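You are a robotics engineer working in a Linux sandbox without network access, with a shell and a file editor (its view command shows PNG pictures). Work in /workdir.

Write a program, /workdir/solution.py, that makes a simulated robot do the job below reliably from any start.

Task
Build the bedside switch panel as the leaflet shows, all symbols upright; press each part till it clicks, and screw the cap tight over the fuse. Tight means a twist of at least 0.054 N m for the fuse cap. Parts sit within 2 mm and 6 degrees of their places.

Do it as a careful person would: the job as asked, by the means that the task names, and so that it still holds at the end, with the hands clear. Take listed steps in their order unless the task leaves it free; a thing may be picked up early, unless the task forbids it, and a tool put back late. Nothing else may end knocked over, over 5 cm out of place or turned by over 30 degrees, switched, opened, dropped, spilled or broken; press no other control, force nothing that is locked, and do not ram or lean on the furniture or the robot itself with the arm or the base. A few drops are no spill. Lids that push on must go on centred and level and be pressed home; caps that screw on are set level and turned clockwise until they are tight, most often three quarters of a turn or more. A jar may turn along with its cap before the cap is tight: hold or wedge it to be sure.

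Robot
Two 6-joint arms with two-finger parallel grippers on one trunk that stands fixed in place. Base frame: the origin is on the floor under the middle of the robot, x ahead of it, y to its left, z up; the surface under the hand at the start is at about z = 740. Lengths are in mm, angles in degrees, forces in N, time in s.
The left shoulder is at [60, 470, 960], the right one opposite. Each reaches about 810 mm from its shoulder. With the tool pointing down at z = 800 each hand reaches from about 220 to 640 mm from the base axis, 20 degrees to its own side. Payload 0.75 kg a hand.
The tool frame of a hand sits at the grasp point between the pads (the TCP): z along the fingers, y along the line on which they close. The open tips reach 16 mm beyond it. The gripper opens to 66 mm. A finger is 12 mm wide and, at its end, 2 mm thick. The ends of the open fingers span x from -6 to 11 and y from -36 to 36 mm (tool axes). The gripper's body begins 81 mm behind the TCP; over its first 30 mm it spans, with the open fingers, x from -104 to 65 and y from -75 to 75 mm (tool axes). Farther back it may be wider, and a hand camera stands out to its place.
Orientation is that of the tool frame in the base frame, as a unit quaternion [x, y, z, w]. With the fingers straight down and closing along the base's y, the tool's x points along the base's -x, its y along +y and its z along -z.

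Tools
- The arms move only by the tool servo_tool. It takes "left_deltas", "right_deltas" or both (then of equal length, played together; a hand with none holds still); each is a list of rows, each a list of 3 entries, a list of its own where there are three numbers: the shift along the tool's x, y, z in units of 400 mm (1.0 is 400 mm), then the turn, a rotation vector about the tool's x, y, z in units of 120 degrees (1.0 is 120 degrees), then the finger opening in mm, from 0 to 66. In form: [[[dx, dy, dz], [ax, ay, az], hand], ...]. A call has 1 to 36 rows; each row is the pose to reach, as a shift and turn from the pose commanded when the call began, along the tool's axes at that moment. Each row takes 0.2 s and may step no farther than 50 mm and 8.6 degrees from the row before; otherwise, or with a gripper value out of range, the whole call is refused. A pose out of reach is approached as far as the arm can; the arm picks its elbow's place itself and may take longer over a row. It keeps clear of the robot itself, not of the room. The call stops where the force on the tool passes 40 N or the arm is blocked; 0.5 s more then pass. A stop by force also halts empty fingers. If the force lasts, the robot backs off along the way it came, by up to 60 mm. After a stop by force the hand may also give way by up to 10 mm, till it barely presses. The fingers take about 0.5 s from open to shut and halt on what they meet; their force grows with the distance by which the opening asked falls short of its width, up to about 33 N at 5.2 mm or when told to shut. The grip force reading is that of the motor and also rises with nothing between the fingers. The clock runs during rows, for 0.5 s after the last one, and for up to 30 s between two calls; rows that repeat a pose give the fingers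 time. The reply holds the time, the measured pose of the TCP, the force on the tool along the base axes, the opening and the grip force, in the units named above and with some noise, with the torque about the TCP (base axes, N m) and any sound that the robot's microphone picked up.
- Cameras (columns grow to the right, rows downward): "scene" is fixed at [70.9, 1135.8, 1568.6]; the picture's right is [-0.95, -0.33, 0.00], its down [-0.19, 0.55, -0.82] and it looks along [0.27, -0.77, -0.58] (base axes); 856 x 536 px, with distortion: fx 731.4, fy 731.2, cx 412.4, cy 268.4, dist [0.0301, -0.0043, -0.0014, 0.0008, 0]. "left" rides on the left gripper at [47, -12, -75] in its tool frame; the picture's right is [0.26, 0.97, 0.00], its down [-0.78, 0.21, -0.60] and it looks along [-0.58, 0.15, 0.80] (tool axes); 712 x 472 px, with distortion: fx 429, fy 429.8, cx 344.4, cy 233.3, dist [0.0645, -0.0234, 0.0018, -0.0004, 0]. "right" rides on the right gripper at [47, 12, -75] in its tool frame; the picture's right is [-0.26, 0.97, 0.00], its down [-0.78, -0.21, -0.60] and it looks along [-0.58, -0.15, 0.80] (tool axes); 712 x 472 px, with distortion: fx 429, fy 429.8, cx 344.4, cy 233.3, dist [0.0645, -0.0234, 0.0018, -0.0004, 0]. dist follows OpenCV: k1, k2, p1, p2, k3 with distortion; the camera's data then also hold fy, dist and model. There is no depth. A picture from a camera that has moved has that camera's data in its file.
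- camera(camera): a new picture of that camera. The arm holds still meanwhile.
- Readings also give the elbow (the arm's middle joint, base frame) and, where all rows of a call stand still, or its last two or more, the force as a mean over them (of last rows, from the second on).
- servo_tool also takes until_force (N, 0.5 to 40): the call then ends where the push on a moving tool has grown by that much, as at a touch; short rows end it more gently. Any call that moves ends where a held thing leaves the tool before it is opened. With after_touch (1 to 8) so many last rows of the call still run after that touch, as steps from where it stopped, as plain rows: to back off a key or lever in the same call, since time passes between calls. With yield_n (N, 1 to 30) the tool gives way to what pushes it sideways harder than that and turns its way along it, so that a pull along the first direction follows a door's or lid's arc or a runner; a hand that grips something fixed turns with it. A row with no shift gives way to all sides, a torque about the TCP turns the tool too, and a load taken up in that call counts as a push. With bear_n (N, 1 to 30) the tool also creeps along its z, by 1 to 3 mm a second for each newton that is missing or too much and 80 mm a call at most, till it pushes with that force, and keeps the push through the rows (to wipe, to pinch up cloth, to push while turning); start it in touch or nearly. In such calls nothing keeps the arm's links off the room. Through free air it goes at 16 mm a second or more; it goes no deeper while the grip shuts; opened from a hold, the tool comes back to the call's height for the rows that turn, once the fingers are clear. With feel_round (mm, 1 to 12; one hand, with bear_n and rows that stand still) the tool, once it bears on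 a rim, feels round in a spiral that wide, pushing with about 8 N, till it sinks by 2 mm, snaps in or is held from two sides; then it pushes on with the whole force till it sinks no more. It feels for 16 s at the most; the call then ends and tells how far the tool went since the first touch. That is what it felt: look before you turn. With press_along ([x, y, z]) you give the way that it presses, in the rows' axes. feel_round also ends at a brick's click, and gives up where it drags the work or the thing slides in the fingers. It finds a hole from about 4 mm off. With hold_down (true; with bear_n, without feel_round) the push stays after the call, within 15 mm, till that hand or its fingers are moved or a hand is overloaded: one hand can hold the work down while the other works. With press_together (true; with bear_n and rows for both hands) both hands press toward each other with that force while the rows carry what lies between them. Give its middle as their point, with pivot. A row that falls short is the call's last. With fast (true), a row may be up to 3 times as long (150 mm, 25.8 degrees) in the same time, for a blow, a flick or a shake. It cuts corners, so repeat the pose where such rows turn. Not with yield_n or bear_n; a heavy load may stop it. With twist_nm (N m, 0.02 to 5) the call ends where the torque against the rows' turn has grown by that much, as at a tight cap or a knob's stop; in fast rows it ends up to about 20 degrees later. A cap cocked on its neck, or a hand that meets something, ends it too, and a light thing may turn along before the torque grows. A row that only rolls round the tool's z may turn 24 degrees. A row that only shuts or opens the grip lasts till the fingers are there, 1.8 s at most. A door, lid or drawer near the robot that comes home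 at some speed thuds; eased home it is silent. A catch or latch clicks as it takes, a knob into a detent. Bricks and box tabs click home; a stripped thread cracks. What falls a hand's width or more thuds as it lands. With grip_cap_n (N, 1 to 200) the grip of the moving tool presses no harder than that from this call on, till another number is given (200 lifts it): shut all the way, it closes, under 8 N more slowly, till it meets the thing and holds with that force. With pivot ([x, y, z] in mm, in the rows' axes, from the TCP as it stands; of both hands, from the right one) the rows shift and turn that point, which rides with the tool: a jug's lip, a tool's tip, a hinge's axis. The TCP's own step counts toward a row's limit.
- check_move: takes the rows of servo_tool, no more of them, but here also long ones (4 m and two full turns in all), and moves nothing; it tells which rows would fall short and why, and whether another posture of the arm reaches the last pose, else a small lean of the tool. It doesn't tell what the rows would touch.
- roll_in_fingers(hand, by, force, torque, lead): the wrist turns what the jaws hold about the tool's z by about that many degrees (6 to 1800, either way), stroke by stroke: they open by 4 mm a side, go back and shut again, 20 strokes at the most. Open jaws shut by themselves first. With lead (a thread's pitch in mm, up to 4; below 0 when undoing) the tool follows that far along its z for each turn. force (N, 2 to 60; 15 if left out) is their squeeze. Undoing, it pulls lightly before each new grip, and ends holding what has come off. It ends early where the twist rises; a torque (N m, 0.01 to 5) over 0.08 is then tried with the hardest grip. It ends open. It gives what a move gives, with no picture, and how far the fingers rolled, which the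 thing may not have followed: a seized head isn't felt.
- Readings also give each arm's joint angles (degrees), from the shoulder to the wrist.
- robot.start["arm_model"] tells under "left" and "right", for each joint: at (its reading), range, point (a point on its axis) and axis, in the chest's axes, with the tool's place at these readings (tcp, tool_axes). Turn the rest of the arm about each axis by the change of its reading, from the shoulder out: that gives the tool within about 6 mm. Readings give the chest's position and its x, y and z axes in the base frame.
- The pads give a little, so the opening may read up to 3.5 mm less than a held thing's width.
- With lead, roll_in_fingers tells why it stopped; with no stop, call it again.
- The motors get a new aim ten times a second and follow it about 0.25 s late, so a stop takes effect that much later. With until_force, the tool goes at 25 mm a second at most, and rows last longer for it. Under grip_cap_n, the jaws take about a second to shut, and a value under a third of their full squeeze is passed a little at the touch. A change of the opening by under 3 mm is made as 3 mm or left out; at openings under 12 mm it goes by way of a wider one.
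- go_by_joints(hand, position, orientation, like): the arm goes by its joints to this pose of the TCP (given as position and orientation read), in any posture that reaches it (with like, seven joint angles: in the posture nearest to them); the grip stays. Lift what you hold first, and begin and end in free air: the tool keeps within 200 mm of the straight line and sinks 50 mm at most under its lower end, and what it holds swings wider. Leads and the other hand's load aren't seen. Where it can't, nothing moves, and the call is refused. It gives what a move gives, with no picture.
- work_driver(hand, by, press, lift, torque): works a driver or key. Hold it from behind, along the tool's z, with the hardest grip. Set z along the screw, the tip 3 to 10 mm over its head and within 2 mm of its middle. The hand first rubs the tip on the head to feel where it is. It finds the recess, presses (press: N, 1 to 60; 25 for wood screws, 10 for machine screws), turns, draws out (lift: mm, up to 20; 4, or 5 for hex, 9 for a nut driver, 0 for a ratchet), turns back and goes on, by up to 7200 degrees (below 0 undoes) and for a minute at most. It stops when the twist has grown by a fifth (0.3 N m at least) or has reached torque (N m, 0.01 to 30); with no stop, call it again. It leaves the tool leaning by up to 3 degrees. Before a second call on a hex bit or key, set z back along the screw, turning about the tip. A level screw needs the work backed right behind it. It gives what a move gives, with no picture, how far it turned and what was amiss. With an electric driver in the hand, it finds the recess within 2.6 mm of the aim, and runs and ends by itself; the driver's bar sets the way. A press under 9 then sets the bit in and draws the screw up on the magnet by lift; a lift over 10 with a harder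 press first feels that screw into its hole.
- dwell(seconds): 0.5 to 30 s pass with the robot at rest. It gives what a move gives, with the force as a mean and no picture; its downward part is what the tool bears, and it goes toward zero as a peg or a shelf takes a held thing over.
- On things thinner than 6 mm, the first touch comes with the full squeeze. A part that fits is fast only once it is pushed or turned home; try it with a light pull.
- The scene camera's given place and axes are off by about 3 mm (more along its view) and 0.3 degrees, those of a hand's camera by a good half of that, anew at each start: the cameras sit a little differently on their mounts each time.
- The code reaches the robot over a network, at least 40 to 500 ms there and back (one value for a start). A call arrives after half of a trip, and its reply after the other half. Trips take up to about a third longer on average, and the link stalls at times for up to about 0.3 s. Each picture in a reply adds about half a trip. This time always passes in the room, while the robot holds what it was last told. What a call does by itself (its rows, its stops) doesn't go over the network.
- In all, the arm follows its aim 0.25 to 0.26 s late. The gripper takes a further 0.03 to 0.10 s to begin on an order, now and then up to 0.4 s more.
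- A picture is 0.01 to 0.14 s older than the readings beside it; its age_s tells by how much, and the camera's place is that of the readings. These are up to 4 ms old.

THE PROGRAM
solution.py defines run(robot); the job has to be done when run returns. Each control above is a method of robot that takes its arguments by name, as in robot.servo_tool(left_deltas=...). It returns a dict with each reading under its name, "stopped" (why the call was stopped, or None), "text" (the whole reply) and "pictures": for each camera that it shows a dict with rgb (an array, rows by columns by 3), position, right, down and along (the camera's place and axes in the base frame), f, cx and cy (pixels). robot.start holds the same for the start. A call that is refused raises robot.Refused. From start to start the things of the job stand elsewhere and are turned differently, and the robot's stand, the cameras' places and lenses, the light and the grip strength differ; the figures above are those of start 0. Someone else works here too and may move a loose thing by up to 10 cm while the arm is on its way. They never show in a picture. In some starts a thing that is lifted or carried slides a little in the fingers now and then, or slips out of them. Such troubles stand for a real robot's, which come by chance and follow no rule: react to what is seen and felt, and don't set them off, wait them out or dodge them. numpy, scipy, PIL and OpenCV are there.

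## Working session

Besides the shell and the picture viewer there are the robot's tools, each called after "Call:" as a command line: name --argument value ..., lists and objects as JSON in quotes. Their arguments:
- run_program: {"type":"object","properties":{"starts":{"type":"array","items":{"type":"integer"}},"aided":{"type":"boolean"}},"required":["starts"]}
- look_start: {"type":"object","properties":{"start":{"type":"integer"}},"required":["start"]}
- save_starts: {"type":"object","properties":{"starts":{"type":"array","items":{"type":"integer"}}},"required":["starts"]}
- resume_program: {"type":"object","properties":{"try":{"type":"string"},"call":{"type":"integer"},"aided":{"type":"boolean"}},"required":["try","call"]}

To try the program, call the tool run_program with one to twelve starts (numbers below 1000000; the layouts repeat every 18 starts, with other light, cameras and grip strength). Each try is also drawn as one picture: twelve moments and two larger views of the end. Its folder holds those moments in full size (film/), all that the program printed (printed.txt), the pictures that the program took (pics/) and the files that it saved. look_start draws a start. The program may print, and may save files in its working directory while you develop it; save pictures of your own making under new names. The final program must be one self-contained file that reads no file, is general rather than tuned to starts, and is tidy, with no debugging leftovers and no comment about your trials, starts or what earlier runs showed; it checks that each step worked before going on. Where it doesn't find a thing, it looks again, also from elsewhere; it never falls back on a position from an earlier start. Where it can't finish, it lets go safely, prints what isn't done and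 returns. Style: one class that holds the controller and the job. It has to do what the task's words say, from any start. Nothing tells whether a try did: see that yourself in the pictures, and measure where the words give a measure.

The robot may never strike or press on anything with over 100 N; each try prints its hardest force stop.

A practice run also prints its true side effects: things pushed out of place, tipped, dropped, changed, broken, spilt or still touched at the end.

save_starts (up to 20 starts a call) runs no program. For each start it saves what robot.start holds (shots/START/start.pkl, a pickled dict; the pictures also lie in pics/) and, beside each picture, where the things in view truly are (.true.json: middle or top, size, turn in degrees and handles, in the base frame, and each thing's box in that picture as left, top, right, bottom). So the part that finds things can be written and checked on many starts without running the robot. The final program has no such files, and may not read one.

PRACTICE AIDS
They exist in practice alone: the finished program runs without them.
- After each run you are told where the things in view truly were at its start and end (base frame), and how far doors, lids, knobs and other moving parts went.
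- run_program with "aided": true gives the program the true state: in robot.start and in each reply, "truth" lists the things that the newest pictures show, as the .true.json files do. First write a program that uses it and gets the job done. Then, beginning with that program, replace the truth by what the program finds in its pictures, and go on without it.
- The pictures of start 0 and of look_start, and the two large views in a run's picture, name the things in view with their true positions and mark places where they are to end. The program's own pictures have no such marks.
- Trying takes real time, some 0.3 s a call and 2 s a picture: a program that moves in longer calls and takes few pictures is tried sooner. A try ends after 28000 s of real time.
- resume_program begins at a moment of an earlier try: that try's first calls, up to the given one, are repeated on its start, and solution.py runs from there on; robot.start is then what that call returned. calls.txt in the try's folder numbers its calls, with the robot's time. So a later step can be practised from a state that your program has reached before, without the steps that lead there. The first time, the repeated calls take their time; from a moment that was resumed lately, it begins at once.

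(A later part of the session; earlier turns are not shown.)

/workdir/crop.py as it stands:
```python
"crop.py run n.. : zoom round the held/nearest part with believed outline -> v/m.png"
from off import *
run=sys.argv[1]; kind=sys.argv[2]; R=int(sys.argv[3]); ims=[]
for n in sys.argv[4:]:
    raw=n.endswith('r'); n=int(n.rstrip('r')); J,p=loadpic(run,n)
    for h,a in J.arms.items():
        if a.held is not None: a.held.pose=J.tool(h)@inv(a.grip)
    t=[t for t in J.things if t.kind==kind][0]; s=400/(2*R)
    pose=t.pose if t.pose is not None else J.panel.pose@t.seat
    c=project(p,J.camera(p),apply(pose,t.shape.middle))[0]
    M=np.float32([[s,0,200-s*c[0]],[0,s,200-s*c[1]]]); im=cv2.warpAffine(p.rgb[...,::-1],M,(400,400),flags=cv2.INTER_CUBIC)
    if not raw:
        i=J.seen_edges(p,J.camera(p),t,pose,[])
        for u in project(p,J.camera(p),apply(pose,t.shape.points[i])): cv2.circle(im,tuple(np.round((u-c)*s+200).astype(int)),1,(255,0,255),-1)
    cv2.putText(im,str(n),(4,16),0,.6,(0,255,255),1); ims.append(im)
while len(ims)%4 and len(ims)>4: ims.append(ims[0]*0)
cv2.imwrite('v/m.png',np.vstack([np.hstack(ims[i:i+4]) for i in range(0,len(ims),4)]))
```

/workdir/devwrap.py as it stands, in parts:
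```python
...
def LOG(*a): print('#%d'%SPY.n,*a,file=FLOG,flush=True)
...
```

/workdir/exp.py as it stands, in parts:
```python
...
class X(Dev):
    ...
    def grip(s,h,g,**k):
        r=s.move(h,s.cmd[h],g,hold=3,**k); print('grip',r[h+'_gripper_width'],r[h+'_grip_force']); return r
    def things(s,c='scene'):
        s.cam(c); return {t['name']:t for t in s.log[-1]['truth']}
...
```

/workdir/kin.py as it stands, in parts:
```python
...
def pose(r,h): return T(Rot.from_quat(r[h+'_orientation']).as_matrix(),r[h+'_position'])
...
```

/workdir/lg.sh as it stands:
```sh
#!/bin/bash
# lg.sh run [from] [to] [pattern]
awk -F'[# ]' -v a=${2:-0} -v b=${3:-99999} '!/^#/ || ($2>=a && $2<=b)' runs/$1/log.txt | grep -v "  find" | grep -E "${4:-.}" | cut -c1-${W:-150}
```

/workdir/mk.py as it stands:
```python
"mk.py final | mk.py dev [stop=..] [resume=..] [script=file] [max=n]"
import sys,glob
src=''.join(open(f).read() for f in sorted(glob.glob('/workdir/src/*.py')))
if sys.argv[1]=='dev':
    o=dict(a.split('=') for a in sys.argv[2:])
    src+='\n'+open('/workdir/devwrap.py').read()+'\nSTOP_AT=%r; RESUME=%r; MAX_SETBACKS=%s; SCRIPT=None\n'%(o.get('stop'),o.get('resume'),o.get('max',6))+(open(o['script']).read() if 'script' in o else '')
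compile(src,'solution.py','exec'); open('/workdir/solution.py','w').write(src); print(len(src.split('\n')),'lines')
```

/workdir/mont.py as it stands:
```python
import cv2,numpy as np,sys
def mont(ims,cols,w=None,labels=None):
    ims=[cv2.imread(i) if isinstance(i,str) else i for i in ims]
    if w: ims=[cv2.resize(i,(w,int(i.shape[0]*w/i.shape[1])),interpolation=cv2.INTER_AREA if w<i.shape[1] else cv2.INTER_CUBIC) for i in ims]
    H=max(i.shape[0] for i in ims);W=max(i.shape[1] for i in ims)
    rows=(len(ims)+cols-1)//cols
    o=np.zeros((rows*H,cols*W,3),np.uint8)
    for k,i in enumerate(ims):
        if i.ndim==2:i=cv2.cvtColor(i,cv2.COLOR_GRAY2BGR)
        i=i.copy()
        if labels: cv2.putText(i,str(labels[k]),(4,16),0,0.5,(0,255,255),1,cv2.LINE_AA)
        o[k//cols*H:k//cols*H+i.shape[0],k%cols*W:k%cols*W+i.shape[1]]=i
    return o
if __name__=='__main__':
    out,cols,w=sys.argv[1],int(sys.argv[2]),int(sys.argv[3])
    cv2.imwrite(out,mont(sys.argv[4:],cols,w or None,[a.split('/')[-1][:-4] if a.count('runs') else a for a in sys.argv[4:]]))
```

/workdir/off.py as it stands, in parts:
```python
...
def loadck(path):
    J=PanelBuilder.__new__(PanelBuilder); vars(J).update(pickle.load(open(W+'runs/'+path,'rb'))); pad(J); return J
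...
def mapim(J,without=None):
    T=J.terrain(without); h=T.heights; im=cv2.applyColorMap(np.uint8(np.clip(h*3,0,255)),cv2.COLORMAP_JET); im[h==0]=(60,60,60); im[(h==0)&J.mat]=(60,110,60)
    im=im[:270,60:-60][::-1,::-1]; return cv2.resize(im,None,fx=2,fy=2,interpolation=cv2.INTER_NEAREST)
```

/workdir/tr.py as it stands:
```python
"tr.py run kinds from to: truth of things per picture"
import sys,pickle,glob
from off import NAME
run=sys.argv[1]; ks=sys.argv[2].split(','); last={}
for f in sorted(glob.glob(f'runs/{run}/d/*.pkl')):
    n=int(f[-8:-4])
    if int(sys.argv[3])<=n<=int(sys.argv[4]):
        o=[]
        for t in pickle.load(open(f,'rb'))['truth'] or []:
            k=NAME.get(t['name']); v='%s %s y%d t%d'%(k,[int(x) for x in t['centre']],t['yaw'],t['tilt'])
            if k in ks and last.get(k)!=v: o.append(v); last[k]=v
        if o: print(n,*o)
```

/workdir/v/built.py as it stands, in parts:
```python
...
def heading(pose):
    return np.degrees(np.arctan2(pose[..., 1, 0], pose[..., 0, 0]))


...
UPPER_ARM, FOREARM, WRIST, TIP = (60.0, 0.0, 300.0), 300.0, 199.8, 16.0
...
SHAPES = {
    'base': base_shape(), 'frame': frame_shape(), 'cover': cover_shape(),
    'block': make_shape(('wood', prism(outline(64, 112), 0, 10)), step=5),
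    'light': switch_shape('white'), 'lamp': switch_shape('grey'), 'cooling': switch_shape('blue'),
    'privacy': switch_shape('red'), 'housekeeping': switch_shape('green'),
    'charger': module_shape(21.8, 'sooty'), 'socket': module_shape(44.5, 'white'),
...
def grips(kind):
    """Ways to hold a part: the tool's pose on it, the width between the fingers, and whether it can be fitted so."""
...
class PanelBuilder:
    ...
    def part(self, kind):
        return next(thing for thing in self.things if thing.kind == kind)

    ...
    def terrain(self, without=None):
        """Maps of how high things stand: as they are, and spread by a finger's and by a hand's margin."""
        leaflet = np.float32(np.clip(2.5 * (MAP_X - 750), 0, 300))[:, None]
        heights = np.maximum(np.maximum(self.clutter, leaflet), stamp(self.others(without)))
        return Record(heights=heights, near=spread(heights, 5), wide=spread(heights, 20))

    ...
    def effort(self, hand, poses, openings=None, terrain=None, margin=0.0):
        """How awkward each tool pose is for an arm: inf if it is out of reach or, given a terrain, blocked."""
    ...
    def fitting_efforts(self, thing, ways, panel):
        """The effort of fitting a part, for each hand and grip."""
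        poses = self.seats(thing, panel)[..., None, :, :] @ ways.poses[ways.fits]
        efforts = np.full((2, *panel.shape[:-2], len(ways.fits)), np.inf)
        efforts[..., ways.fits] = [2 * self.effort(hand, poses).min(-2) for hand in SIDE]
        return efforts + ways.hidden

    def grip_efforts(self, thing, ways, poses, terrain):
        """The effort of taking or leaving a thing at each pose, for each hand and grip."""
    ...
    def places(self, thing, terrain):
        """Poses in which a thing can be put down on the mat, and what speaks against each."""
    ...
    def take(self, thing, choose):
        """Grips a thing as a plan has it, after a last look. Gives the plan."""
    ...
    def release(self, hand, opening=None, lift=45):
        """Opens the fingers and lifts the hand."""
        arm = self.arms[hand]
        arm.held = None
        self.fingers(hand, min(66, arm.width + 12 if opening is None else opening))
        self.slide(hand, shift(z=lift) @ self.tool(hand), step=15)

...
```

```bash
cd /workdir && grep -n "FINGER_POINTS" -B1 -A4 src/c_optics.py | head -40; cat > s1.py <<'E'
SLIDES=25
def SCRIPT(J):
    t=J.part('frame')
    for k in range(3):
        J.setbacks=k
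        try:
            plan=J.take(t,lambda:J.plan(t)); LOG('took',plan.grip[:3,3]); J.release(plan.hand,plan.width+15)
        except Setback as e: LOG('SET',e)
E
python3 mk.py dev resume=064_start2/ck_235.pkl script=s1.py
```

```text
73-PANEL_VIEWS = [(270, -70, -10), (200, -20, 10), (200, 25, -25), (240, 70, -10)]  # distance, turn, lean
74:FINGER_POINTS = np.array([(x, y, z) for z, xs, ys in ((16, (-6, 0.5, 7), (0, 3)), (6, (-8, 1, 11), (0, 6)),
75-                                                      (-6, (-11, 2, 15), (0, 9)), (-22, (-14, 2, 19), (0, 14)))
76-                          for x in xs for y in ys], float)
77-BODY_POINTS = np.array([(x, y, -81) for x in (-104, -70, -36, 0, 33, 65) for y in (-75, -38, 0, 38, 75)]
78-                       + [(x, y, -45) for x in (-20, 35) for y in (-56, -30, 30, 56)], float)
--
107-def finger_points(opening):
108:    points = FINGER_POINTS + opening / 2 * Y
109-    return np.vstack([points, points * [1, -1, 1]])
110-
111-
112-def foot_points(shape):
2067 lines
```

Call:
resume_program --try "064_start2" --call 235 --aided true

```text
start 2: the program ran to its end; ended at 479 s after 23 calls; force stops 0; side effects: none; picture: runs/065_start2/film.png
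truly, at the start (base frame, mm): switch panel base middle [586.0, -38.0, 766.0], turned -93.0 degrees; fuse middle [405.0, -319.0, 756.0], turned -83.0 degrees; grid frame middle [580.0, 207.0, 745.0], turned -110.0 degrees; light switch middle [317.0, 277.0, 751.0], turned 125.0 degrees; light switch middle [349.0, -431.0, 751.0], turned -140.0 degrees; lamp switch middle [381.0, 259.0, 751.0], turned 1.0 degrees; cooling switch middle [421.0, 80.0, 757.0], turned -112.0 degrees; fan regulator middle [351.0, 19.0, 761.0], turned 155.0 degrees; socket module middle [416.0, 147.0, 755.0], turned -96.0 degrees; charger module middle [433.0, -1.0, 751.0], turned 174.0 degrees; privacy switch middle [354.0, -59.0, 751.0], turned 57.0 degrees; housekeeping switch middle [368.0, -144.0, 751.0], turned 37.0 degrees; fuse holder middle [338.0, 158.0, 751.0], turned -76.0 degrees; fuse cap middle [584.0, -492.0, 749.0], turned 145.0 degrees; cover plate middle [569.0, -288.0, 745.0], turned -80.0 degrees; regulator knob middle [435.0, -167.0, 747.0], turned 130.0 degrees
truly, at the end (base frame, mm): switch panel base middle [383.0, 2.0, 766.0], turned -89.0 degrees; fuse middle [405.0, -319.0, 756.0], turned -83.0 degrees; grid frame middle [582.0, 206.0, 745.0], turned -110.0 degrees; light switch middle [317.0, 277.0, 751.0], turned 125.0 degrees; light switch middle [349.0, -431.0, 751.0], turned -140.0 degrees; lamp switch middle [381.0, 259.0, 751.0], turned 1.0 degrees; cooling switch middle [457.0, 248.0, 758.0], turned -100.0 degrees; fan regulator middle [440.0, -410.0, 761.0], turned -1.0 degrees; socket module middle [416.0, 147.0, 755.0], turned -96.0 degrees; charger module middle [367.0, 203.0, 751.0], turned 59.0 degrees; privacy switch middle [426.0, -231.0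, 751.0], turned 80.0 degrees; housekeeping switch middle [352.0, -200.0, 751.0], turned -41.0 degrees; fuse holder middle [338.0, 158.0, 751.0], turned -76.0 degrees; fuse cap middle [584.0, -492.0, 749.0], turned 145.0 degrees; cover plate middle [569.0, -288.0, 745.0], turned -80.0 degrees; regulator knob middle [435.0, -167.0, 747.0], turned 130.0 degrees
```

```bash
cd /workdir; W=190 ./lg.sh 065_start2; python3 crop.py 064_start2 frame 150 237 244 252 259
```

```text
#235   plan frame left lean 12 q [20.0 63.0 44.0 16.0 75.0 90.0] -> None 0.1s
#237   observe frame True 0.87/324 [583.4 207.8 0.0] y-109.8 t0.0  moved 1.0 0.0 | true frame d=[3.4 0.8 0.5] y-110 t0 z740.0
#238     slide push 0.0 miss [-1.7 0.6 1.7] F [-4.5 2.2 2.3] w 43.8
#239     slide push 0.0 miss [0.2 0.7 -0.4] F [-14.3 6.4 1.1] w 43.8
#240     slide push 0.0 miss [0.7 0.1 4.8] F [-12.2 6.1 8.9] w 43.8
#241     fingers 43.8
#242     slide push 0.0 miss [0.8 0.1 -4.0] F [0.9 -0.3 -4.7] w 43.8
#242 SET the fingers missed it
#242 ==== take frame real 9 sim 460
#242   plan frame left lean 12 q [22.0 63.0 43.0 16.0 74.0 93.0] -> None 0.1s
#244   observe frame True 0.90/377 [584.7 207.6 0.0] y-109.9 t0.0  moved 1.3 0.0 | true frame d=[3.7 1.6 0.5] y-110 t0 z740.0
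#245     slide push 0.0 miss [1.7 1.5 -0.1] F [-0.3 -0.9 2.1] w 43.8
#246     slide push 0.0 miss [0.9 1.5 -0.8] F [9.5 -3.0 -1.0] w 43.8
#247     slide push 0.0 miss [-0.2 0.2 0.0] F [13.1 -5.4 -3.8] w 43.8
#248     slide push 0.0 miss [1.0 -1.8 5.3] F [-2.0 2.6 8.9] w 44.2
#249     fingers 44.2
#250     slide push 0.0 miss [0.4 -0.9 0.0] F [0.6 -0.5 -4.8] w 43.8
#250 SET the fingers missed it
#250 ==== take frame real 16 sim 469
#250   plan frame left lean 12 q [20.0 64.0 43.0 16.0 75.0 90.0] -> None 0.1s
#252   observe frame True 0.86/316 [585.3 207.3 -0.0] y-109.8 t0.0  moved 0.7 0.1 | true frame d=[3.3 1.3 0.4] y-110 t0 z740.0
#253     slide push 0.0 miss [-4.6 1.6 -3.3] F [-13.6 5.5 1.6] w 43.8
#254     slide push 0.0 miss [3.1 -1.1 2.7] F [-8.5 2.7 1.6] w 43.8
#255     slide push 0.0 miss [2.2 -1.1 2.7] F [4.1 -1.5 -3.2] w 43.8
#256     slide push 0.0 miss [3.3 -2.1 5.0] F [-0.7 0.8 6.8] w 44.0
#257     fingers 44.0
#258     slide push 0.0 miss [1.5 -0.3 -2.2] F [0.6 -0.4 -5.6] w 43.8
#258 SET the fingers missed it
#258 ==== end real 24 sim 479
#258 cpu 2 rss 143
#258 ==== end real 24 sim 479
```

View /workdir/v/m.png

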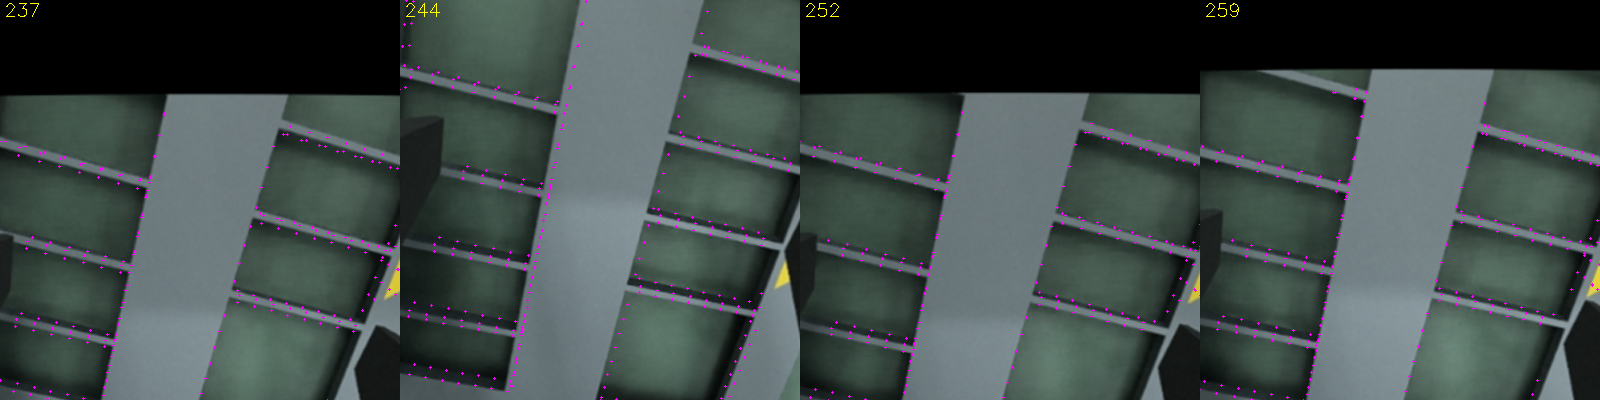

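```bash
cd /workdir && cat > an24.py <<'E'
from off import *
J=loadck('064_start15/ck_628.pkl')
for t in J.things[1:]: t.shape=SHAPES[t.kind]
t=J.part('cover'); print(t.pose[:3,3],heading(t.pose))
ways=grips('cover'); terr=J.terrain(t)
tk=J.grip_efforts(t,ways,t.pose[None],terr)[:,0]
hold=J.fitting_efforts(t,ways,J.panel.pose)
free=J.effort('right',t.pose@ways.poses)
print(np.isfinite(tk).sum(1),np.isfinite(hold).sum(1),np.isfinite(free).sum(),np.isfinite(tk+hold).sum(1))
for k in np.nonzero(np.isfinite(tk).any(0))[0]: print((ways.poses[k]@[0,0,TIP,1])[:3],ways.poses[k][:3,2],tk[:,k],hold[:,k])
poses,dr=J.places(t,terr); print(len(poses))
cv2.imwrite('v/m.png',mapim(J))
E
python3 an24.py
```

```text
[ 588.25 -123.94  740.  ] -72.46414005704641
[ 0 42] [160 132] 46 [ 0 28]
[-33.75 -68.1    5.8 ] [ 0. -0. -1.] [ inf 3.95] [0.16  inf]
[-34.95 -68.1    5.8 ] [-0.21 -0.   -0.98] [ inf 3.59] [0.36 0.98]
[-36.15 -68.1    6.8 ] [-0.41 -0.   -0.91] [ inf 3.58] [0.64 0.6 ]
[-37.35 -68.1    7.8 ] [-0.59 -0.   -0.81] [inf 3.8] [inf inf]
[-37.35 -68.1    7.8 ] [-0.59  0.   -0.81] [ inf 3.88] [inf inf]
[-36.15 -68.1    6.8 ] [-0.41  0.   -0.91] [ inf 3.57] [0.63 0.6 ]
[-34.95 -68.1    5.8 ] [-0.21  0.   -0.98] [ inf 4.19] [0.22 0.98]
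[-33.75 -68.1    5.8 ] [ 0.  0. -1.] [ inf 4.52] [0.08  inf]
[-11.25 -68.1    5.8 ] [ 0. -0. -1.] [ inf 3.55] [0.19 2.01]
[-12.45 -68.1    5.8 ] [-0.21 -0.   -0.98] [ inf 3.32] [0.4  0.56]
[-13.65 -68.1    6.8 ] [-0.41 -0.   -0.91] [ inf 3.37] [0.62 0.47]
[-14.85 -68.1    7.8 ] [-0.59 -0.   -0.81] [ inf 3.63] [inf inf]
[-14.85 -68.1    7.8 ] [-0.59  0.   -0.81] [ inf 3.71] [inf inf]
[-13.65 -68.1    6.8 ] [-0.41  0.   -0.91] [ inf 3.37] [0.62 0.47]
[-12.45 -68.1    5.8 ] [-0.21  0.   -0.98] [ inf 3.32] [0.3  0.56]
[-11.25 -68.1    5.8 ] [ 0.  0. -1.] [ inf 3.51] [0.11 2.01]
[ 12.45 -68.1    5.8 ] [ 0.21 -0.   -0.98] [ inf 3.95] [0.14  inf]
[ 11.25 -68.1    5.8 ] [ 0. -0. -1.] [ inf 3.38] [0.22 0.85]
[ 10.05 -68.1    5.8 ] [-0.21 -0.   -0.98] [ inf 3.27] [0.43 0.36]
[  8.85 -68.1    6.8 ] [-0.41 -0.   -0.91] [ inf 3.36] [0.52 0.4 ]
[  7.65 -68.1    7.8 ] [-0.59 -0.   -0.81] [ inf 3.65] [inf inf]
[  7.65 -68.1    7.8 ] [-0.59  0.   -0.81] [ inf 3.73] [inf inf]
[  8.85 -68.1    6.8 ] [-0.41  0.   -0.91] [ inf 3.36] [0.52 0.4 ]
[ 10.05 -68.1    5.8 ] [-0.21  0.   -0.98] [ inf 3.26] [0.43 0.38]
[ 11.25 -68.1    5.8 ] [ 0.  0. -1.] [ inf 3.37] [0.16 0.85]
[ 12.45 -68.1    5.8 ] [ 0.21  0.   -0.98] [ inf 3.82] [0.14  inf]
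[ 34.95 -68.1    5.8 ] [ 0.21 -0.   -0.98] [ inf 3.88] [0.18 2.  ]
[ 33.75 -68.1    5.8 ] [ 0. -0. -1.] [ inf 3.44] [0.26 0.46]
[ 32.55 -68.1    5.8 ] [-0.21 -0.   -0.98] [ inf 3.41] [0.38 0.25]
[ 31.35 -68.1    6.8 ] [-0.41 -0.   -0.91] [ inf 3.54] [0.45 0.41]
[ 30.15 -68.1    7.8 ] [-0.59 -0.   -0.81] [ inf 3.85] [inf inf]
[ 30.15 -68.1    7.8 ] [-0.59  0.   -0.81] [ inf 3.93] [inf inf]
[ 31.35 -68.1    6.8 ] [-0.41  0.   -0.91] [ inf 3.53] [0.45 0.41]
[ 32.55 -68.1    5.8 ] [-0.21  0.   -0.98] [inf 3.4] [0.38 0.33]
[ 33.75 -68.1    5.8 ] [ 0.  0. -1.] [ inf 3.44] [0.24 0.5 ]
[ 34.95 -68.1    5.8 ] [ 0.21  0.   -0.98] [ inf 3.72] [0.18 2.  ]
[ 85.75 -23.6    6.8 ] [ 0.    0.41 -0.91] [ inf 4.45] [0.72 0.46]
[ 85.75 -24.8    5.8 ] [-0.    0.21 -0.98] [ inf 3.71] [0.35 0.22]
[ 85.75 -23.6    6.8 ] [-0.    0.41 -0.91] [ inf 3.61] [0.72 0.37]
[85.75 29.6   7.8 ] [ 0.    0.59 -0.81] [ inf 4.09] [inf inf]
[85.75 28.4   6.8 ] [-0.    0.41 -0.91] [ inf 3.97] [0.51 0.44]
[85.75 29.6   7.8 ] [ 0.    0.59 -0.81] [ inf 4.02] [inf inf]
392
```

View /workdir/v/m.png

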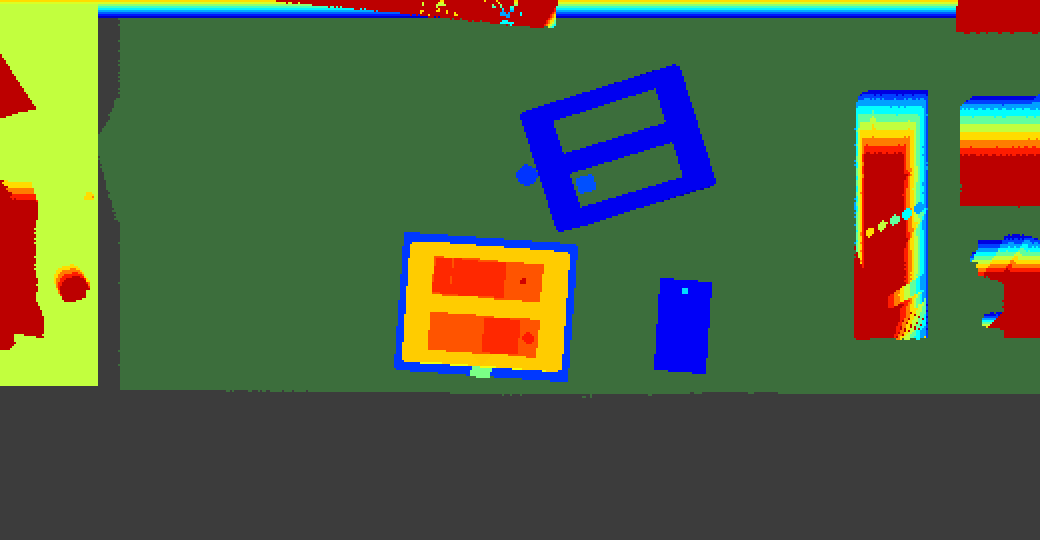

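```bash
cd /workdir && W=190 ./lg.sh 064_start2 81 105; python3 tr.py 064_start2 cooling 82 105 | head;  sed -n 85,93p runs/064_start2/calls.txt; python3 crop.py 064_start2 charger 70 154 163 172 174r
```

```text
#81   drag right [-17.3 -72.0 51.4] -> [395.5 2.2 0.0] y-89.4 t0.0
#81 ==== take cooling real 346 sim 179
#81   plan cooling left lean 10 q [47.0 42.0 80.0 -3.0 49.0 33.0] -> [460.0 250.0 0.0] y-100.0 t0.0 0.9s
#84   observe cooling True 0.75/174 [424.3 80.8 0.0] y-111.4 t0.0 known moved 0.7 0.0 | true cooling d=[3.3 0.8 0.4] y-112 t0 z740.0
#92 !! SETBACK <run_path>.Setback: the fingers missed it
#92 berth [395.0 0.0 0.0] y-91.2 t0.0
#92   drag right [-17.3 -72.0 51.4] -> [395.5 2.2 0.0] y-89.4 t0.0
#92 ==== take cooling real 363 sim 198
#92   plan cooling left lean 10 q [47.0 42.0 80.0 -3.0 49.0 33.0] -> [460.0 250.0 0.0] y-100.0 t0.0 0.8s
#94   observe cooling False 0.04/175 [424.3 80.8 0.0] y-111.4 t0.0 known moved 0.0 0.0 | true socket d=[8.3 -66.2 2.4] y-96 t0 z740.0
#104   observe cooling True 0.84/322 [339.4 87.8 0.0] y-107.2 t0.0 known moved 0.3 179.7 | true cooling d=[3.4 0.8 -0.6] y-107 t0 z740.0
#104   plan cooling left lean 0 q [52.0 38.0 89.0 4.0 54.0 39.0] -> [460.0 250.0 0.0] y-100.0 t0.0 0.7s
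84 cooling [421, 80, 757] y-112 t0
94 cooling [336, 87, 758] y-107 t0
85 189.3 s servo_tool
86 190.2 s servo_tool
87 191.1 s servo_tool
88 192.8 s servo_tool
89 193.7 s servo_tool
90 195.2 s servo_tool
91 196.7 s servo_tool
92 198.1 s servo_tool
93 204.1 s servo_toolTraceback (most recent call last):
  File "/workdir/crop.py", line 5, in <module>
    raw=n.endswith('r'); n=int(n.rstrip('r')); J,p=loadpic(run,n)
                                                   ~~~~~~~^^^^^^^
  File "/workdir/off.py", line 54, in loadpic
    e=pickle.load(open(W+f'runs/{run}/d/{n:04d}.pkl','rb'))
                  ~~~~^^^^^^^^^^^^^^^^^^^^^^^^^^^^^^^^^^^^
FileNotFoundError: [Errno 2] No such file or directory: '/workdir/runs/064_start2/d/0174.pkl'
```

View /workdir/v/m.png

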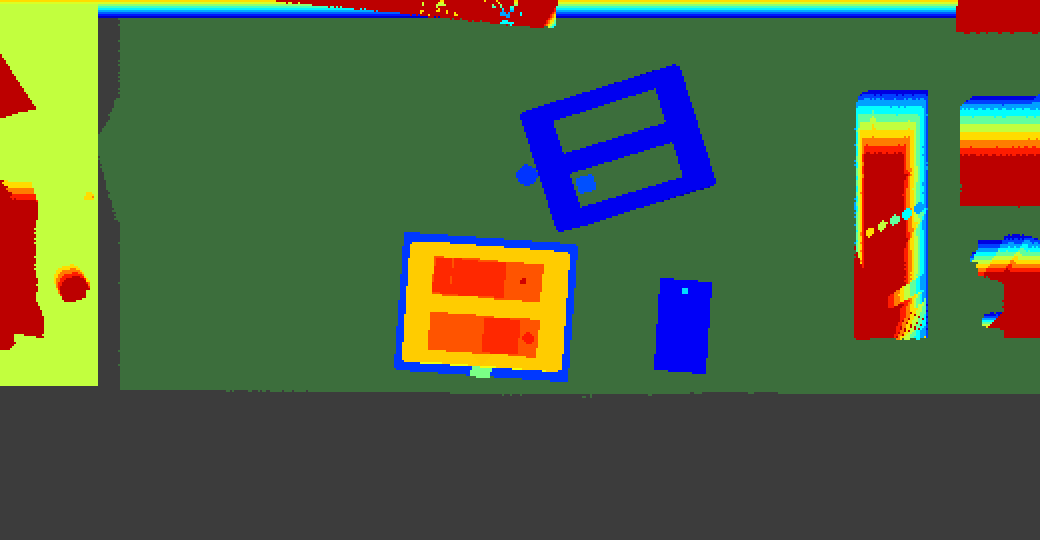

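```bash
cd /workdir && W=190 ./lg.sh 064_start2 171 190; grep -n "find charger" runs/064_start2/log.txt; python3 crop.py 064_start2 charger 90 154 154r 163 172; cat src/h_search.py
```

```text
#172   observe charger False 0.44/54 [431.0 -2.1 -0.0] y-5.8 t0.0  moved 0.0 0.0 | true charger d=[-2.0 -1.1 4.4] y174 t86 z739.0
#184   observe charger True 0.87/246 [421.4 1.9 9.5] y174.1 t86.0  moved 0.2 0.6 | true charger d=[3.7 1.3 -0.5] y174 t86 z739.0
#184   plan charger left lean 24 q [56.0 56.0 60.0 -21.0 52.0 67.0] -> [377.7 218.3 9.5] y60.0 t86.0 0.6s
#186   observe charger True 0.90/117 [421.7 1.8 9.5] y174.2 t86.0  moved 0.2 0.0 | true charger d=[4.0 1.3 -0.5] y174 t86 z739.0
54:#154   find charger True [431.6 1.2 0.0] y174.3 t0.0
62:#163   find charger True [431.0 -2.1 -0.0] y-5.8 t0.0
70:#172   find charger False [431.0 -2.1 -0.0] y-5.8 t0.0
72:#184   find charger True [421.4 1.9 9.5] y174.1 t86.0
    # ------------------------------------------------------------ finding things by their colours

    def flatten(self, picture, image, xs, ys, height):
        """An image that belongs to a picture, as it falls on a level grid."""
        grid = np.array([[0, xs[1] - xs[0], xs[0]], [ys[1] - ys[0], 0, ys[0]], [0, 0, TABLE + height], [0, 0, 1]])
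        return cv2.warpPerspective(image, picture.lens @ inv(self.camera(picture))[:3] @ grid, (len(ys), len(xs)),
                                   flags=cv2.INTER_LINEAR | cv2.WARP_INVERSE_MAP)

    def covered(self, picture, things):
        """Mask of the pixels that these things cover."""
        mask, camera = np.zeros_like(picture.mask), self.camera(picture)
        for thing in things:
            corners = apply(thing.pose, thing.shape.corners)
            if apply(inv(camera), corners)[:, 2].min() > 10:
                cv2.fillConvexPoly(mask, cv2.convexHull(np.int32(project(picture, camera, corners))), 1)
        return mask

    def search(self, thing, pictures, region, others=(), odd=False, yaws=None, aloft=False):
        """Likely poses of a part in a region (x from, x to, y from, y to) as (score, pose), best first.
        odd: it may have fallen; aloft: it lies on the panel."""
        kind, shape = thing.kind, thing.shape
        step = np.clip(shape.radius / 10, 1.2, 4)
        half = int((shape.radius + 10) / step)
        span = np.arange(-half, half + 1) * step
        xs, ys = (np.arange(low + span[0], high - span[0], step) for low, high in (region[:2], region[2:]))
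        pictures = [p for p in pictures if self.flatten(p, p.mask, xs[::4], ys[::4], 0).any()]
        masks = [p.mask * (1 - self.covered(p, [o for o in others if o.kind not in FLOORS])) for p in pictures]
        floors = [self.covered(p, [o for o in others if o.kind in FLOORS]) for p in pictures]

        @cache
        def layer(colour, height):
            total, seen = np.full((2, len(xs), len(ys)), 0.01, np.float32) * np.float32([0.3, 1])[:, None, None]
            for picture, mask, floor in zip(pictures, masks, floors):
                likes = picture.likes(colour)
                if colour == 'mat' and floor.any():
                    likes = np.maximum(likes, floor * np.max([picture.likes(c) for c in ('gold', 'wood', 'slate')], 0))
                likes = self.flatten(picture, mask * likes, xs, ys, height)
                if ys[-1] > self.brim:
                    pale = self.flatten(picture, mask * picture.likes('pale'), xs, ys, height) * (ys > self.brim)
                    likes = np.maximum(likes, pale) if colour == 'mat' else likes * (1 - pale)
                total += likes
                seen += self.flatten(picture, mask, xs, ys, height)
            return total / seen

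        def share(group, angle):
            spin = cv2.getRotationMatrix2D((half, half), float(angle), 1)
            return sum(cv2.filter2D(image, -1, cv2.warpAffine(np.float32(spots), spin, spots.shape))
                       for spots, image in group)[half:-half, half:-half]

        found = []
        lifts = (20, 45, 58, 68) if aloft else (0, 10) if kind in ROUND or odd and kind in MODULES else (0,)
        for rest, lift in product(rests(thing, odd), lifts):
            heights, solids = top_view(shape, rest, span, span)
            colours, levels = np.array([colour for colour, _ in shape.solids])[solids], np.round(heights / 5) * 5 + lift
            ring = abs(ndimage.distance_transform_edt(heights < 0) * step - 6) < 3.5
            around = 1 - layer(colours[heights == heights.max()][0], levels.max()) if aloft \
                else np.maximum(layer('mat', lift), layer('mat', levels.max()))
            groups = [[(ring / ring.sum(), around)]]
            for colour in set(colours[heights > 0]):
                own = (colours == colour) & (heights > 0)
                spots = [own & (levels == level) for level in set(levels[own])]
                spots = [spot for spot in spots if spot.sum() > 0.15 * own.sum()]
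                groups.append([(spot / np.sum(spots), layer(colour, levels[spot][0])) for spot in spots])
            angles = np.arange(0, 360, 4 if shape.radius > 50 else 10) if yaws is None else yaws
            angles = angles[:1] if kind in ROUND and rest[2, 2] > 0.99 else angles
            scores = np.array([np.prod([share(group, angle) + 0.15 for group in groups], 0) for angle in angles])
            best = scores.max(0) ** (1 / len(groups)) - 0.15
            for i, j in zip(*np.nonzero((best > 0.33) & (best == ndimage.maximum_filter(best, half)))):
                place = shift(xs[half + i], ys[half + j], TABLE + lift) @ turn('z', angles[scores[:, i, j].argmax()])
                trial = Record(shape=shape, pose=place @ rest)
                under = np.array([[*place[:2, 3], TABLE + 7]])
                gap = min((-depth_in(o.shape.planes, apply(inv(o.pose), under))[0] for o in others if o.kind in FLOORS),
                          default=99)
                borne = aloft or gap < (4 if lift else 14 if 0.5 < rest[2, 2] < 0.9 else np.inf)
                if borne and not any(overlap(trial, other) for other in others if other.shape.radius > shape.radius / 2):
                    found.append((best[i, j], trial.pose))
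        return sorted(found, key=lambda item: -item[0])

    def others(self, thing, pose=None):
        """The other loose things whose places are known; with a pose, only those near it."""
        return [other for other in self.things if other is not thing and other.pose is not None and not other.fitted
                and (thing is not self.block or other.kind != 'fuse')
                and (pose is None or norm(centre(other) - pose[:3, 3]) < 40 + thing.shape.radius + other.shape.radius)]

    def ribs(self, pose, pictures):
        """From -1 to 1: how the knob's look speaks for a pose. Its side is striped along its axis; its ends are plain."""
        lying, votes = abs(pose[2, 2]) < 0.5, []
        angles = np.arctan2(pose[2, 1], pose[2, 0]) + np.linspace(-1, 1, 25) * (0.6 if lying else np.pi)
        rings = [(11, 4), (11, 7), (11, 10)] if lying else [(radius, 15 * (pose[2, 2] > 0)) for radius in (6, 7, 8)]
        points = np.array([prism(radius * np.c_[np.cos(angles), np.sin(angles)], z) for radius, z in rings])
        for picture in pictures:
            pixels = project(picture, self.camera(picture), apply(pose, points))
            if shows(picture, pixels.reshape(-1, 2)).all():
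                light = np.log(sample(picture.rgb, pixels).mean(-1) + 6)
                stripes, rest = np.diff(light.mean(0)).std(), np.diff(light - light.mean(0)).std()
                votes.append(np.clip((stripes - 2 * rest) / 0.04 if lying else 0.6 - stripes / 0.12, -1, 1))
        return np.mean(votes) if votes else 0.0

    def fit_near(self, thing, pictures, pose):
        """Fits a lying thing near a pose; a big one, whose parallel edges can mislead, from several beginnings."""
        others = self.others(thing, pose)
        best = self.fit(thing, pictures, FLAT, pose, others, reach=6)
        for x, y, yaw in sorted(product((0, -9, 9), (0, -9, 9), (0, -6, 6)), key=norm)[1:]:
            if best.share > 0.8 or thing.shape.radius < 50 or len(pictures) > 3:
                break
            fit = self.fit(thing, pictures, FLAT, pose @ shift(x, y) @ turn('z', yaw), others, reach=7)
            best = max(best, fit, key=lambda fit: fit.share * min(fit.count, 100))
        if thing.kind == 'knob':
            best.share += 0.2 * self.ribs(best.pose, pictures)
        return best

    def trials(self, thing, pictures, region, odd=False, slack=0.0):
        """Poses that colours and edges speak for, as (merit, pose), best first; slack lets in poorer ones."""
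        trials = []
        for score, pose in self.search(thing, pictures, region, self.others(thing), odd)[:20]:
            if trials and max(merit for merit, _ in trials) > score + 1.7 + slack:
                break
            fit = self.fit_near(thing, pictures, pose)
            if fit.count > 10 and fit.share > 0.45 - slack / 8:
                trials.append((score + 2 * fit.share, fit.pose))
        return sorted(trials, key=lambda trial: -trial[0])

    def find(self, thing, pictures, region, odd=False):
        """Gives a thing its likeliest pose in a region. False if none is good enough."""
        if thing.kind == 'fuse' and not thing.fallen:
            return self.find(self.block, pictures, np.add(region, (-50, 50, -50, 50))) and self.find_fuse(pictures)
        trials = self.trials(thing, pictures, region, odd)
        if not trials:
            return False
        last, thing.pose = thing.pose, trials[0][1]
        if thing.known and last is not None:
            twins = thing.pose @ symmetries(thing)
            probes = [[0, 0], [0 if thing.kind in ROUND else 20, 0], [0, 20], [1, 1]]
            gaps = norm((twins - last) @ probes, axis=1).max(1)
            thing.pose, thing.known = twins[gaps.argmin()], gaps.min() < 8
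        else:
            thing.known = False
        return True

    def share_out(self, pictures):
        """Finds all the modules that are not yet fitted, each at a place of its own."""
        things = [thing for thing in self.parts if thing.kind in MODULES and not thing.fitted]
        for thing in things:
            thing.pose, thing.known, thing.checked = None, False, False
        trials = [(merit, row, pose) for row, thing in enumerate(things)
                  for merit, pose in self.trials(thing, pictures, AREA, thing.fallen, 0.6)]
        places, poses, merits = [], {}, np.zeros((len(things), len(trials)))
        for merit, row, pose in sorted(trials, key=lambda trial: -trial[0]):
            places.append(apply(pose, things[row].shape.middle)[0])
            column = (norm(np.subtract(places, places[-1]), axis=1) < 27).argmax()
            if not merits[row, column]:
                merits[row, column], poses[row, column] = merit, pose
        for row, column in zip(*linear_sum_assignment(merits, maximize=True)):
            things[row].pose = poses.get((row, column))

    def find_fuse(self, pictures):
        """Tells at which end of its block the fuse stands."""
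        fuse = self.part('fuse')
        fit = max((self.fit(fuse, pictures, FLAT * [0.03, 0.03, 1, 1, 1, 0.001], self.block.pose @ shift(0, y, 4),
                            [self.block], reach=3) for y in (-44, 44)), key=lambda fit: fit.share * (fit.count > 10))
        if fit.share > 0.22:
            fuse.pose = fit.pose
        return fit.share > 0.22

    def stand_out(self, kind, pose, picture):
        """How well the marks of a kind of part show where they would be at a pose; None if that place is hidden."""
        (way, size, places), camera, tone = MARKS[kind], self.camera(picture), np.float32(picture.tone)
        places, colour = np.array(places), SHAPES[kind].solids[-1][0]
        spot = box(np.linspace(-5, 5, 11), np.linspace(-3, 3, 9), [0]) if way is PATTERN \
            else prism([*circle(0.45 * size), *circle(0.85 * size)], 0)
        face = prism([*circle(5.5), *circle(7.5)], 0) if kind in ROUND \
            else box(np.linspace(-7, 7, 5), np.linspace(-18, 18, 13), places[:1, 2])
        face, marks = (project(picture, camera, apply(pose, points))
                       for points in (face, np.vstack(places[:, None] + spot)))
        facing = unit(camera[:3, 3] - pose[:3, 3]) @ pose[:3, 2] * (-1 if kind in ROUND else 1)
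        if facing < 0.4 or not shows(picture, marks).all():
            return None
        plain, marks = np.median(sample(tone, face[None])[0, shows(picture, face)], 0), sample(tone, marks[None])[0]
        if likeness(np.r_[plain[:2], TONES[colour][3]], colour) < 0.03:
            return 0.0
        if way is PATTERN:
            return 3 * norm(marks - (spot + Z) @ np.linalg.lstsq(spot + Z, marks, rcond=None)[0], axis=1).mean()
        return (marks.mean(0) - plain) @ way

    def read_face(self, thing, picture):
        """Tells by its marks which part a thing is and which way round it lies. False if they don't show.
        A reading that goes against an earlier one has to be borne out by another."""
        alike = next(group for group in (NARROW, WIDE, [thing.kind]) if thing.kind in group)
        flips = symmetries(thing)
        twins = [thing] + [part for part in self.parts if part.kind in alike and not part.fitted and part is not thing]
        readings = [(self.stand_out(twin.kind, pose, picture), twin, pose)
                    for twin, pose in product(twins, thing.pose @ flips)]
        readings = [reading for reading in readings if reading[0] is not None]
        if not readings:
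            return False
        value, twin, pose = max(readings, key=lambda reading: reading[0])
        if thing.kind in ROUND:
            thing.pose, thing.known = pose if value > 0.2 else pose @ flips[1], True
        elif value > max(0.2, 2 * max((v for v, t, p in readings if t is twin and p is not pose), default=np.inf)):
            sure = not thing.known or twin is thing and apart(pose, thing.pose)[1] < 1
            thing.pose, thing.known, thing.checked = twin.pose, twin.known and sure, twin.checked
            twin.pose, twin.known, twin.checked = pose, sure, True
        else:
            return False
        return True
```

View /workdir/v/m.png

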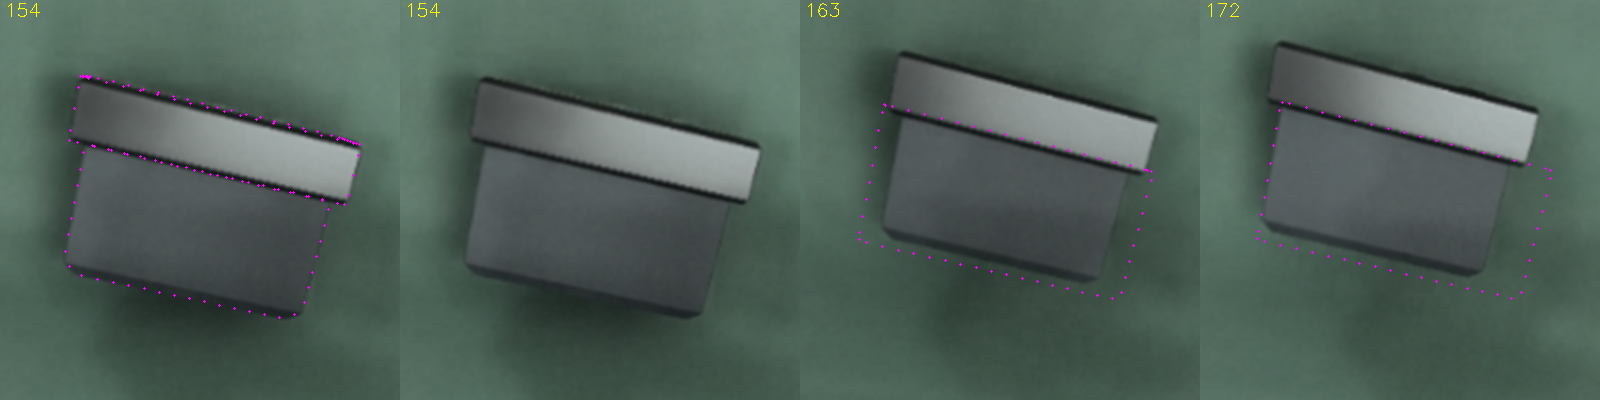

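```bash
cd /workdir && W=200 ./lg.sh 064_start3 196 252; python3 crop.py 064_start3 frame 330 $(ls runs/064_start3/d/*.png | sed 's/.*\/0*//; s/.png//' | awk '$1>=216 && $1<=240' | head -8)
```

```text
#196 calibrate 5 share 1.00 ['[390.6 -9.1 0.0] y-86.8 t0.0']
#196 ==== frame real 532 sim 389
#196   plan frame left lean 12 q [16.0 60.0 50.0 -7.0 61.0 -161.0] -> None 1.2s
#198   observe frame True 0.81/379 [647.7 256.0 0.0] y-177.5 t0.0  moved 0.5 0.1 | true frame d=[8.7 -6.0 0.5] y-177 t0 z740.0
#205 ==== insert frame real 547 sim 408
#207   hold frame w 17.6 0.79/156 [-1.1 -1.5 -0.3 -3.0 -0.3 -2.0] | true frame d=[7.1 -4.9 0.5] y-88 t3 z799.0
#207   aim 0.64/24 panel moved [0.1 0.0 0.3 -0.0 -0.0 0.1]
#209   aim 0.91/127 panel moved [0.1 0.3 -0.1 0.2 -0.1 -0.0]
#211     slide push 0.0 miss [1.2 -1.5 -3.0] F [-4.6 9.3 0.6] w 17.6
#212     slide push 0.0 miss [0.2 0.0 0.8] F [7.9 -16.0 -2.8] w 17.6
#213     slide push 0.0 miss [-0.2 -0.2 0.9] F [0.0 1.0 0.1] w 17.6
#214     slide push 0.0 miss [0.8 0.0 2.1] F [-6.2 11.5 1.7] w 17.6
#222   aloft frame True 0.86/1478 off [-0.7 -0.6 1.2 -0.1 -0.0 -0.2] | true frame d=[6.3 -4.6 -0.4] y-87 t0 z788.0
#222   aim 0.65/55 panel moved [-0.7 3.4 -0.0 0.0 -0.0 -0.2]
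#222 !! SETBACK <run_path>.Setback: it lies askew
#229   aloft frame True 0.88/1462 off [-0.3 -0.6 1.9 -0.1 -0.0 -0.2] | true frame d=[6.3 -4.9 0.3] y-87 t0 z788.0
#229   aim 0.82/42 panel moved [-0.1 0.7 -1.5 -0.0 -0.0 -0.1]
#229 !! SETBACK <run_path>.Setback: it lies askew
#235   aloft frame True 0.88/1451 off [-0.2 -0.5 1.7 -0.1 0.0 -0.1] | true frame d=[6.4 -5.0 0.1] y-87 t0 z788.0
#235   aim 0.82/55 panel moved [0.0 -0.2 0.2 -0.0 0.0 0.1]
#235 !! SETBACK <run_path>.Setback: it lies askew
#241   aloft frame True 0.87/1454 off [-0.4 -0.5 1.6 -0.1 0.0 -0.1] | true frame d=[6.5 -4.9 0.1] y-87 t0 z788.0
#241   aim 0.87/63 panel moved [-0.2 -0.4 0.2 0.1 0.1 0.1]
#245     slide push 2.0 miss [-0.2 0.7 2.5] F [-0.7 -3.0 11.3] w 0.0
#246     slide push 2.0 miss [0.1 0.7 2.6] F [4.1 7.2 2.8] w 0.0
#247     slide push 7.0 miss [0.2 1.0 2.6] F [-0.4 0.6 6.9] w 0.0
#248     slide push 12.0 miss [0.2 0.8 2.5] F [0.6 -0.4 17.0] w 0.0
#249     slide push 17.0 miss [0.3 0.9 2.4] F [1.8 1.4 23.6] w 0.0
#250     heard: snap
#250     slide push 22.0 miss [-0.1 0.2 1.5] F [-3.0 -5.8 25.7] w 0.0
#252    press_on [0.0 0.0 57.9] gap 1.5 1 0
#252 ==== light real 616 sim 481
#252   plan light right lean 0 q [44.0 26.0 118.0 2.0 37.0 -81.0] -> [488.3 -451.1 9.5] y-40.0 t86.0 1.5s
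```

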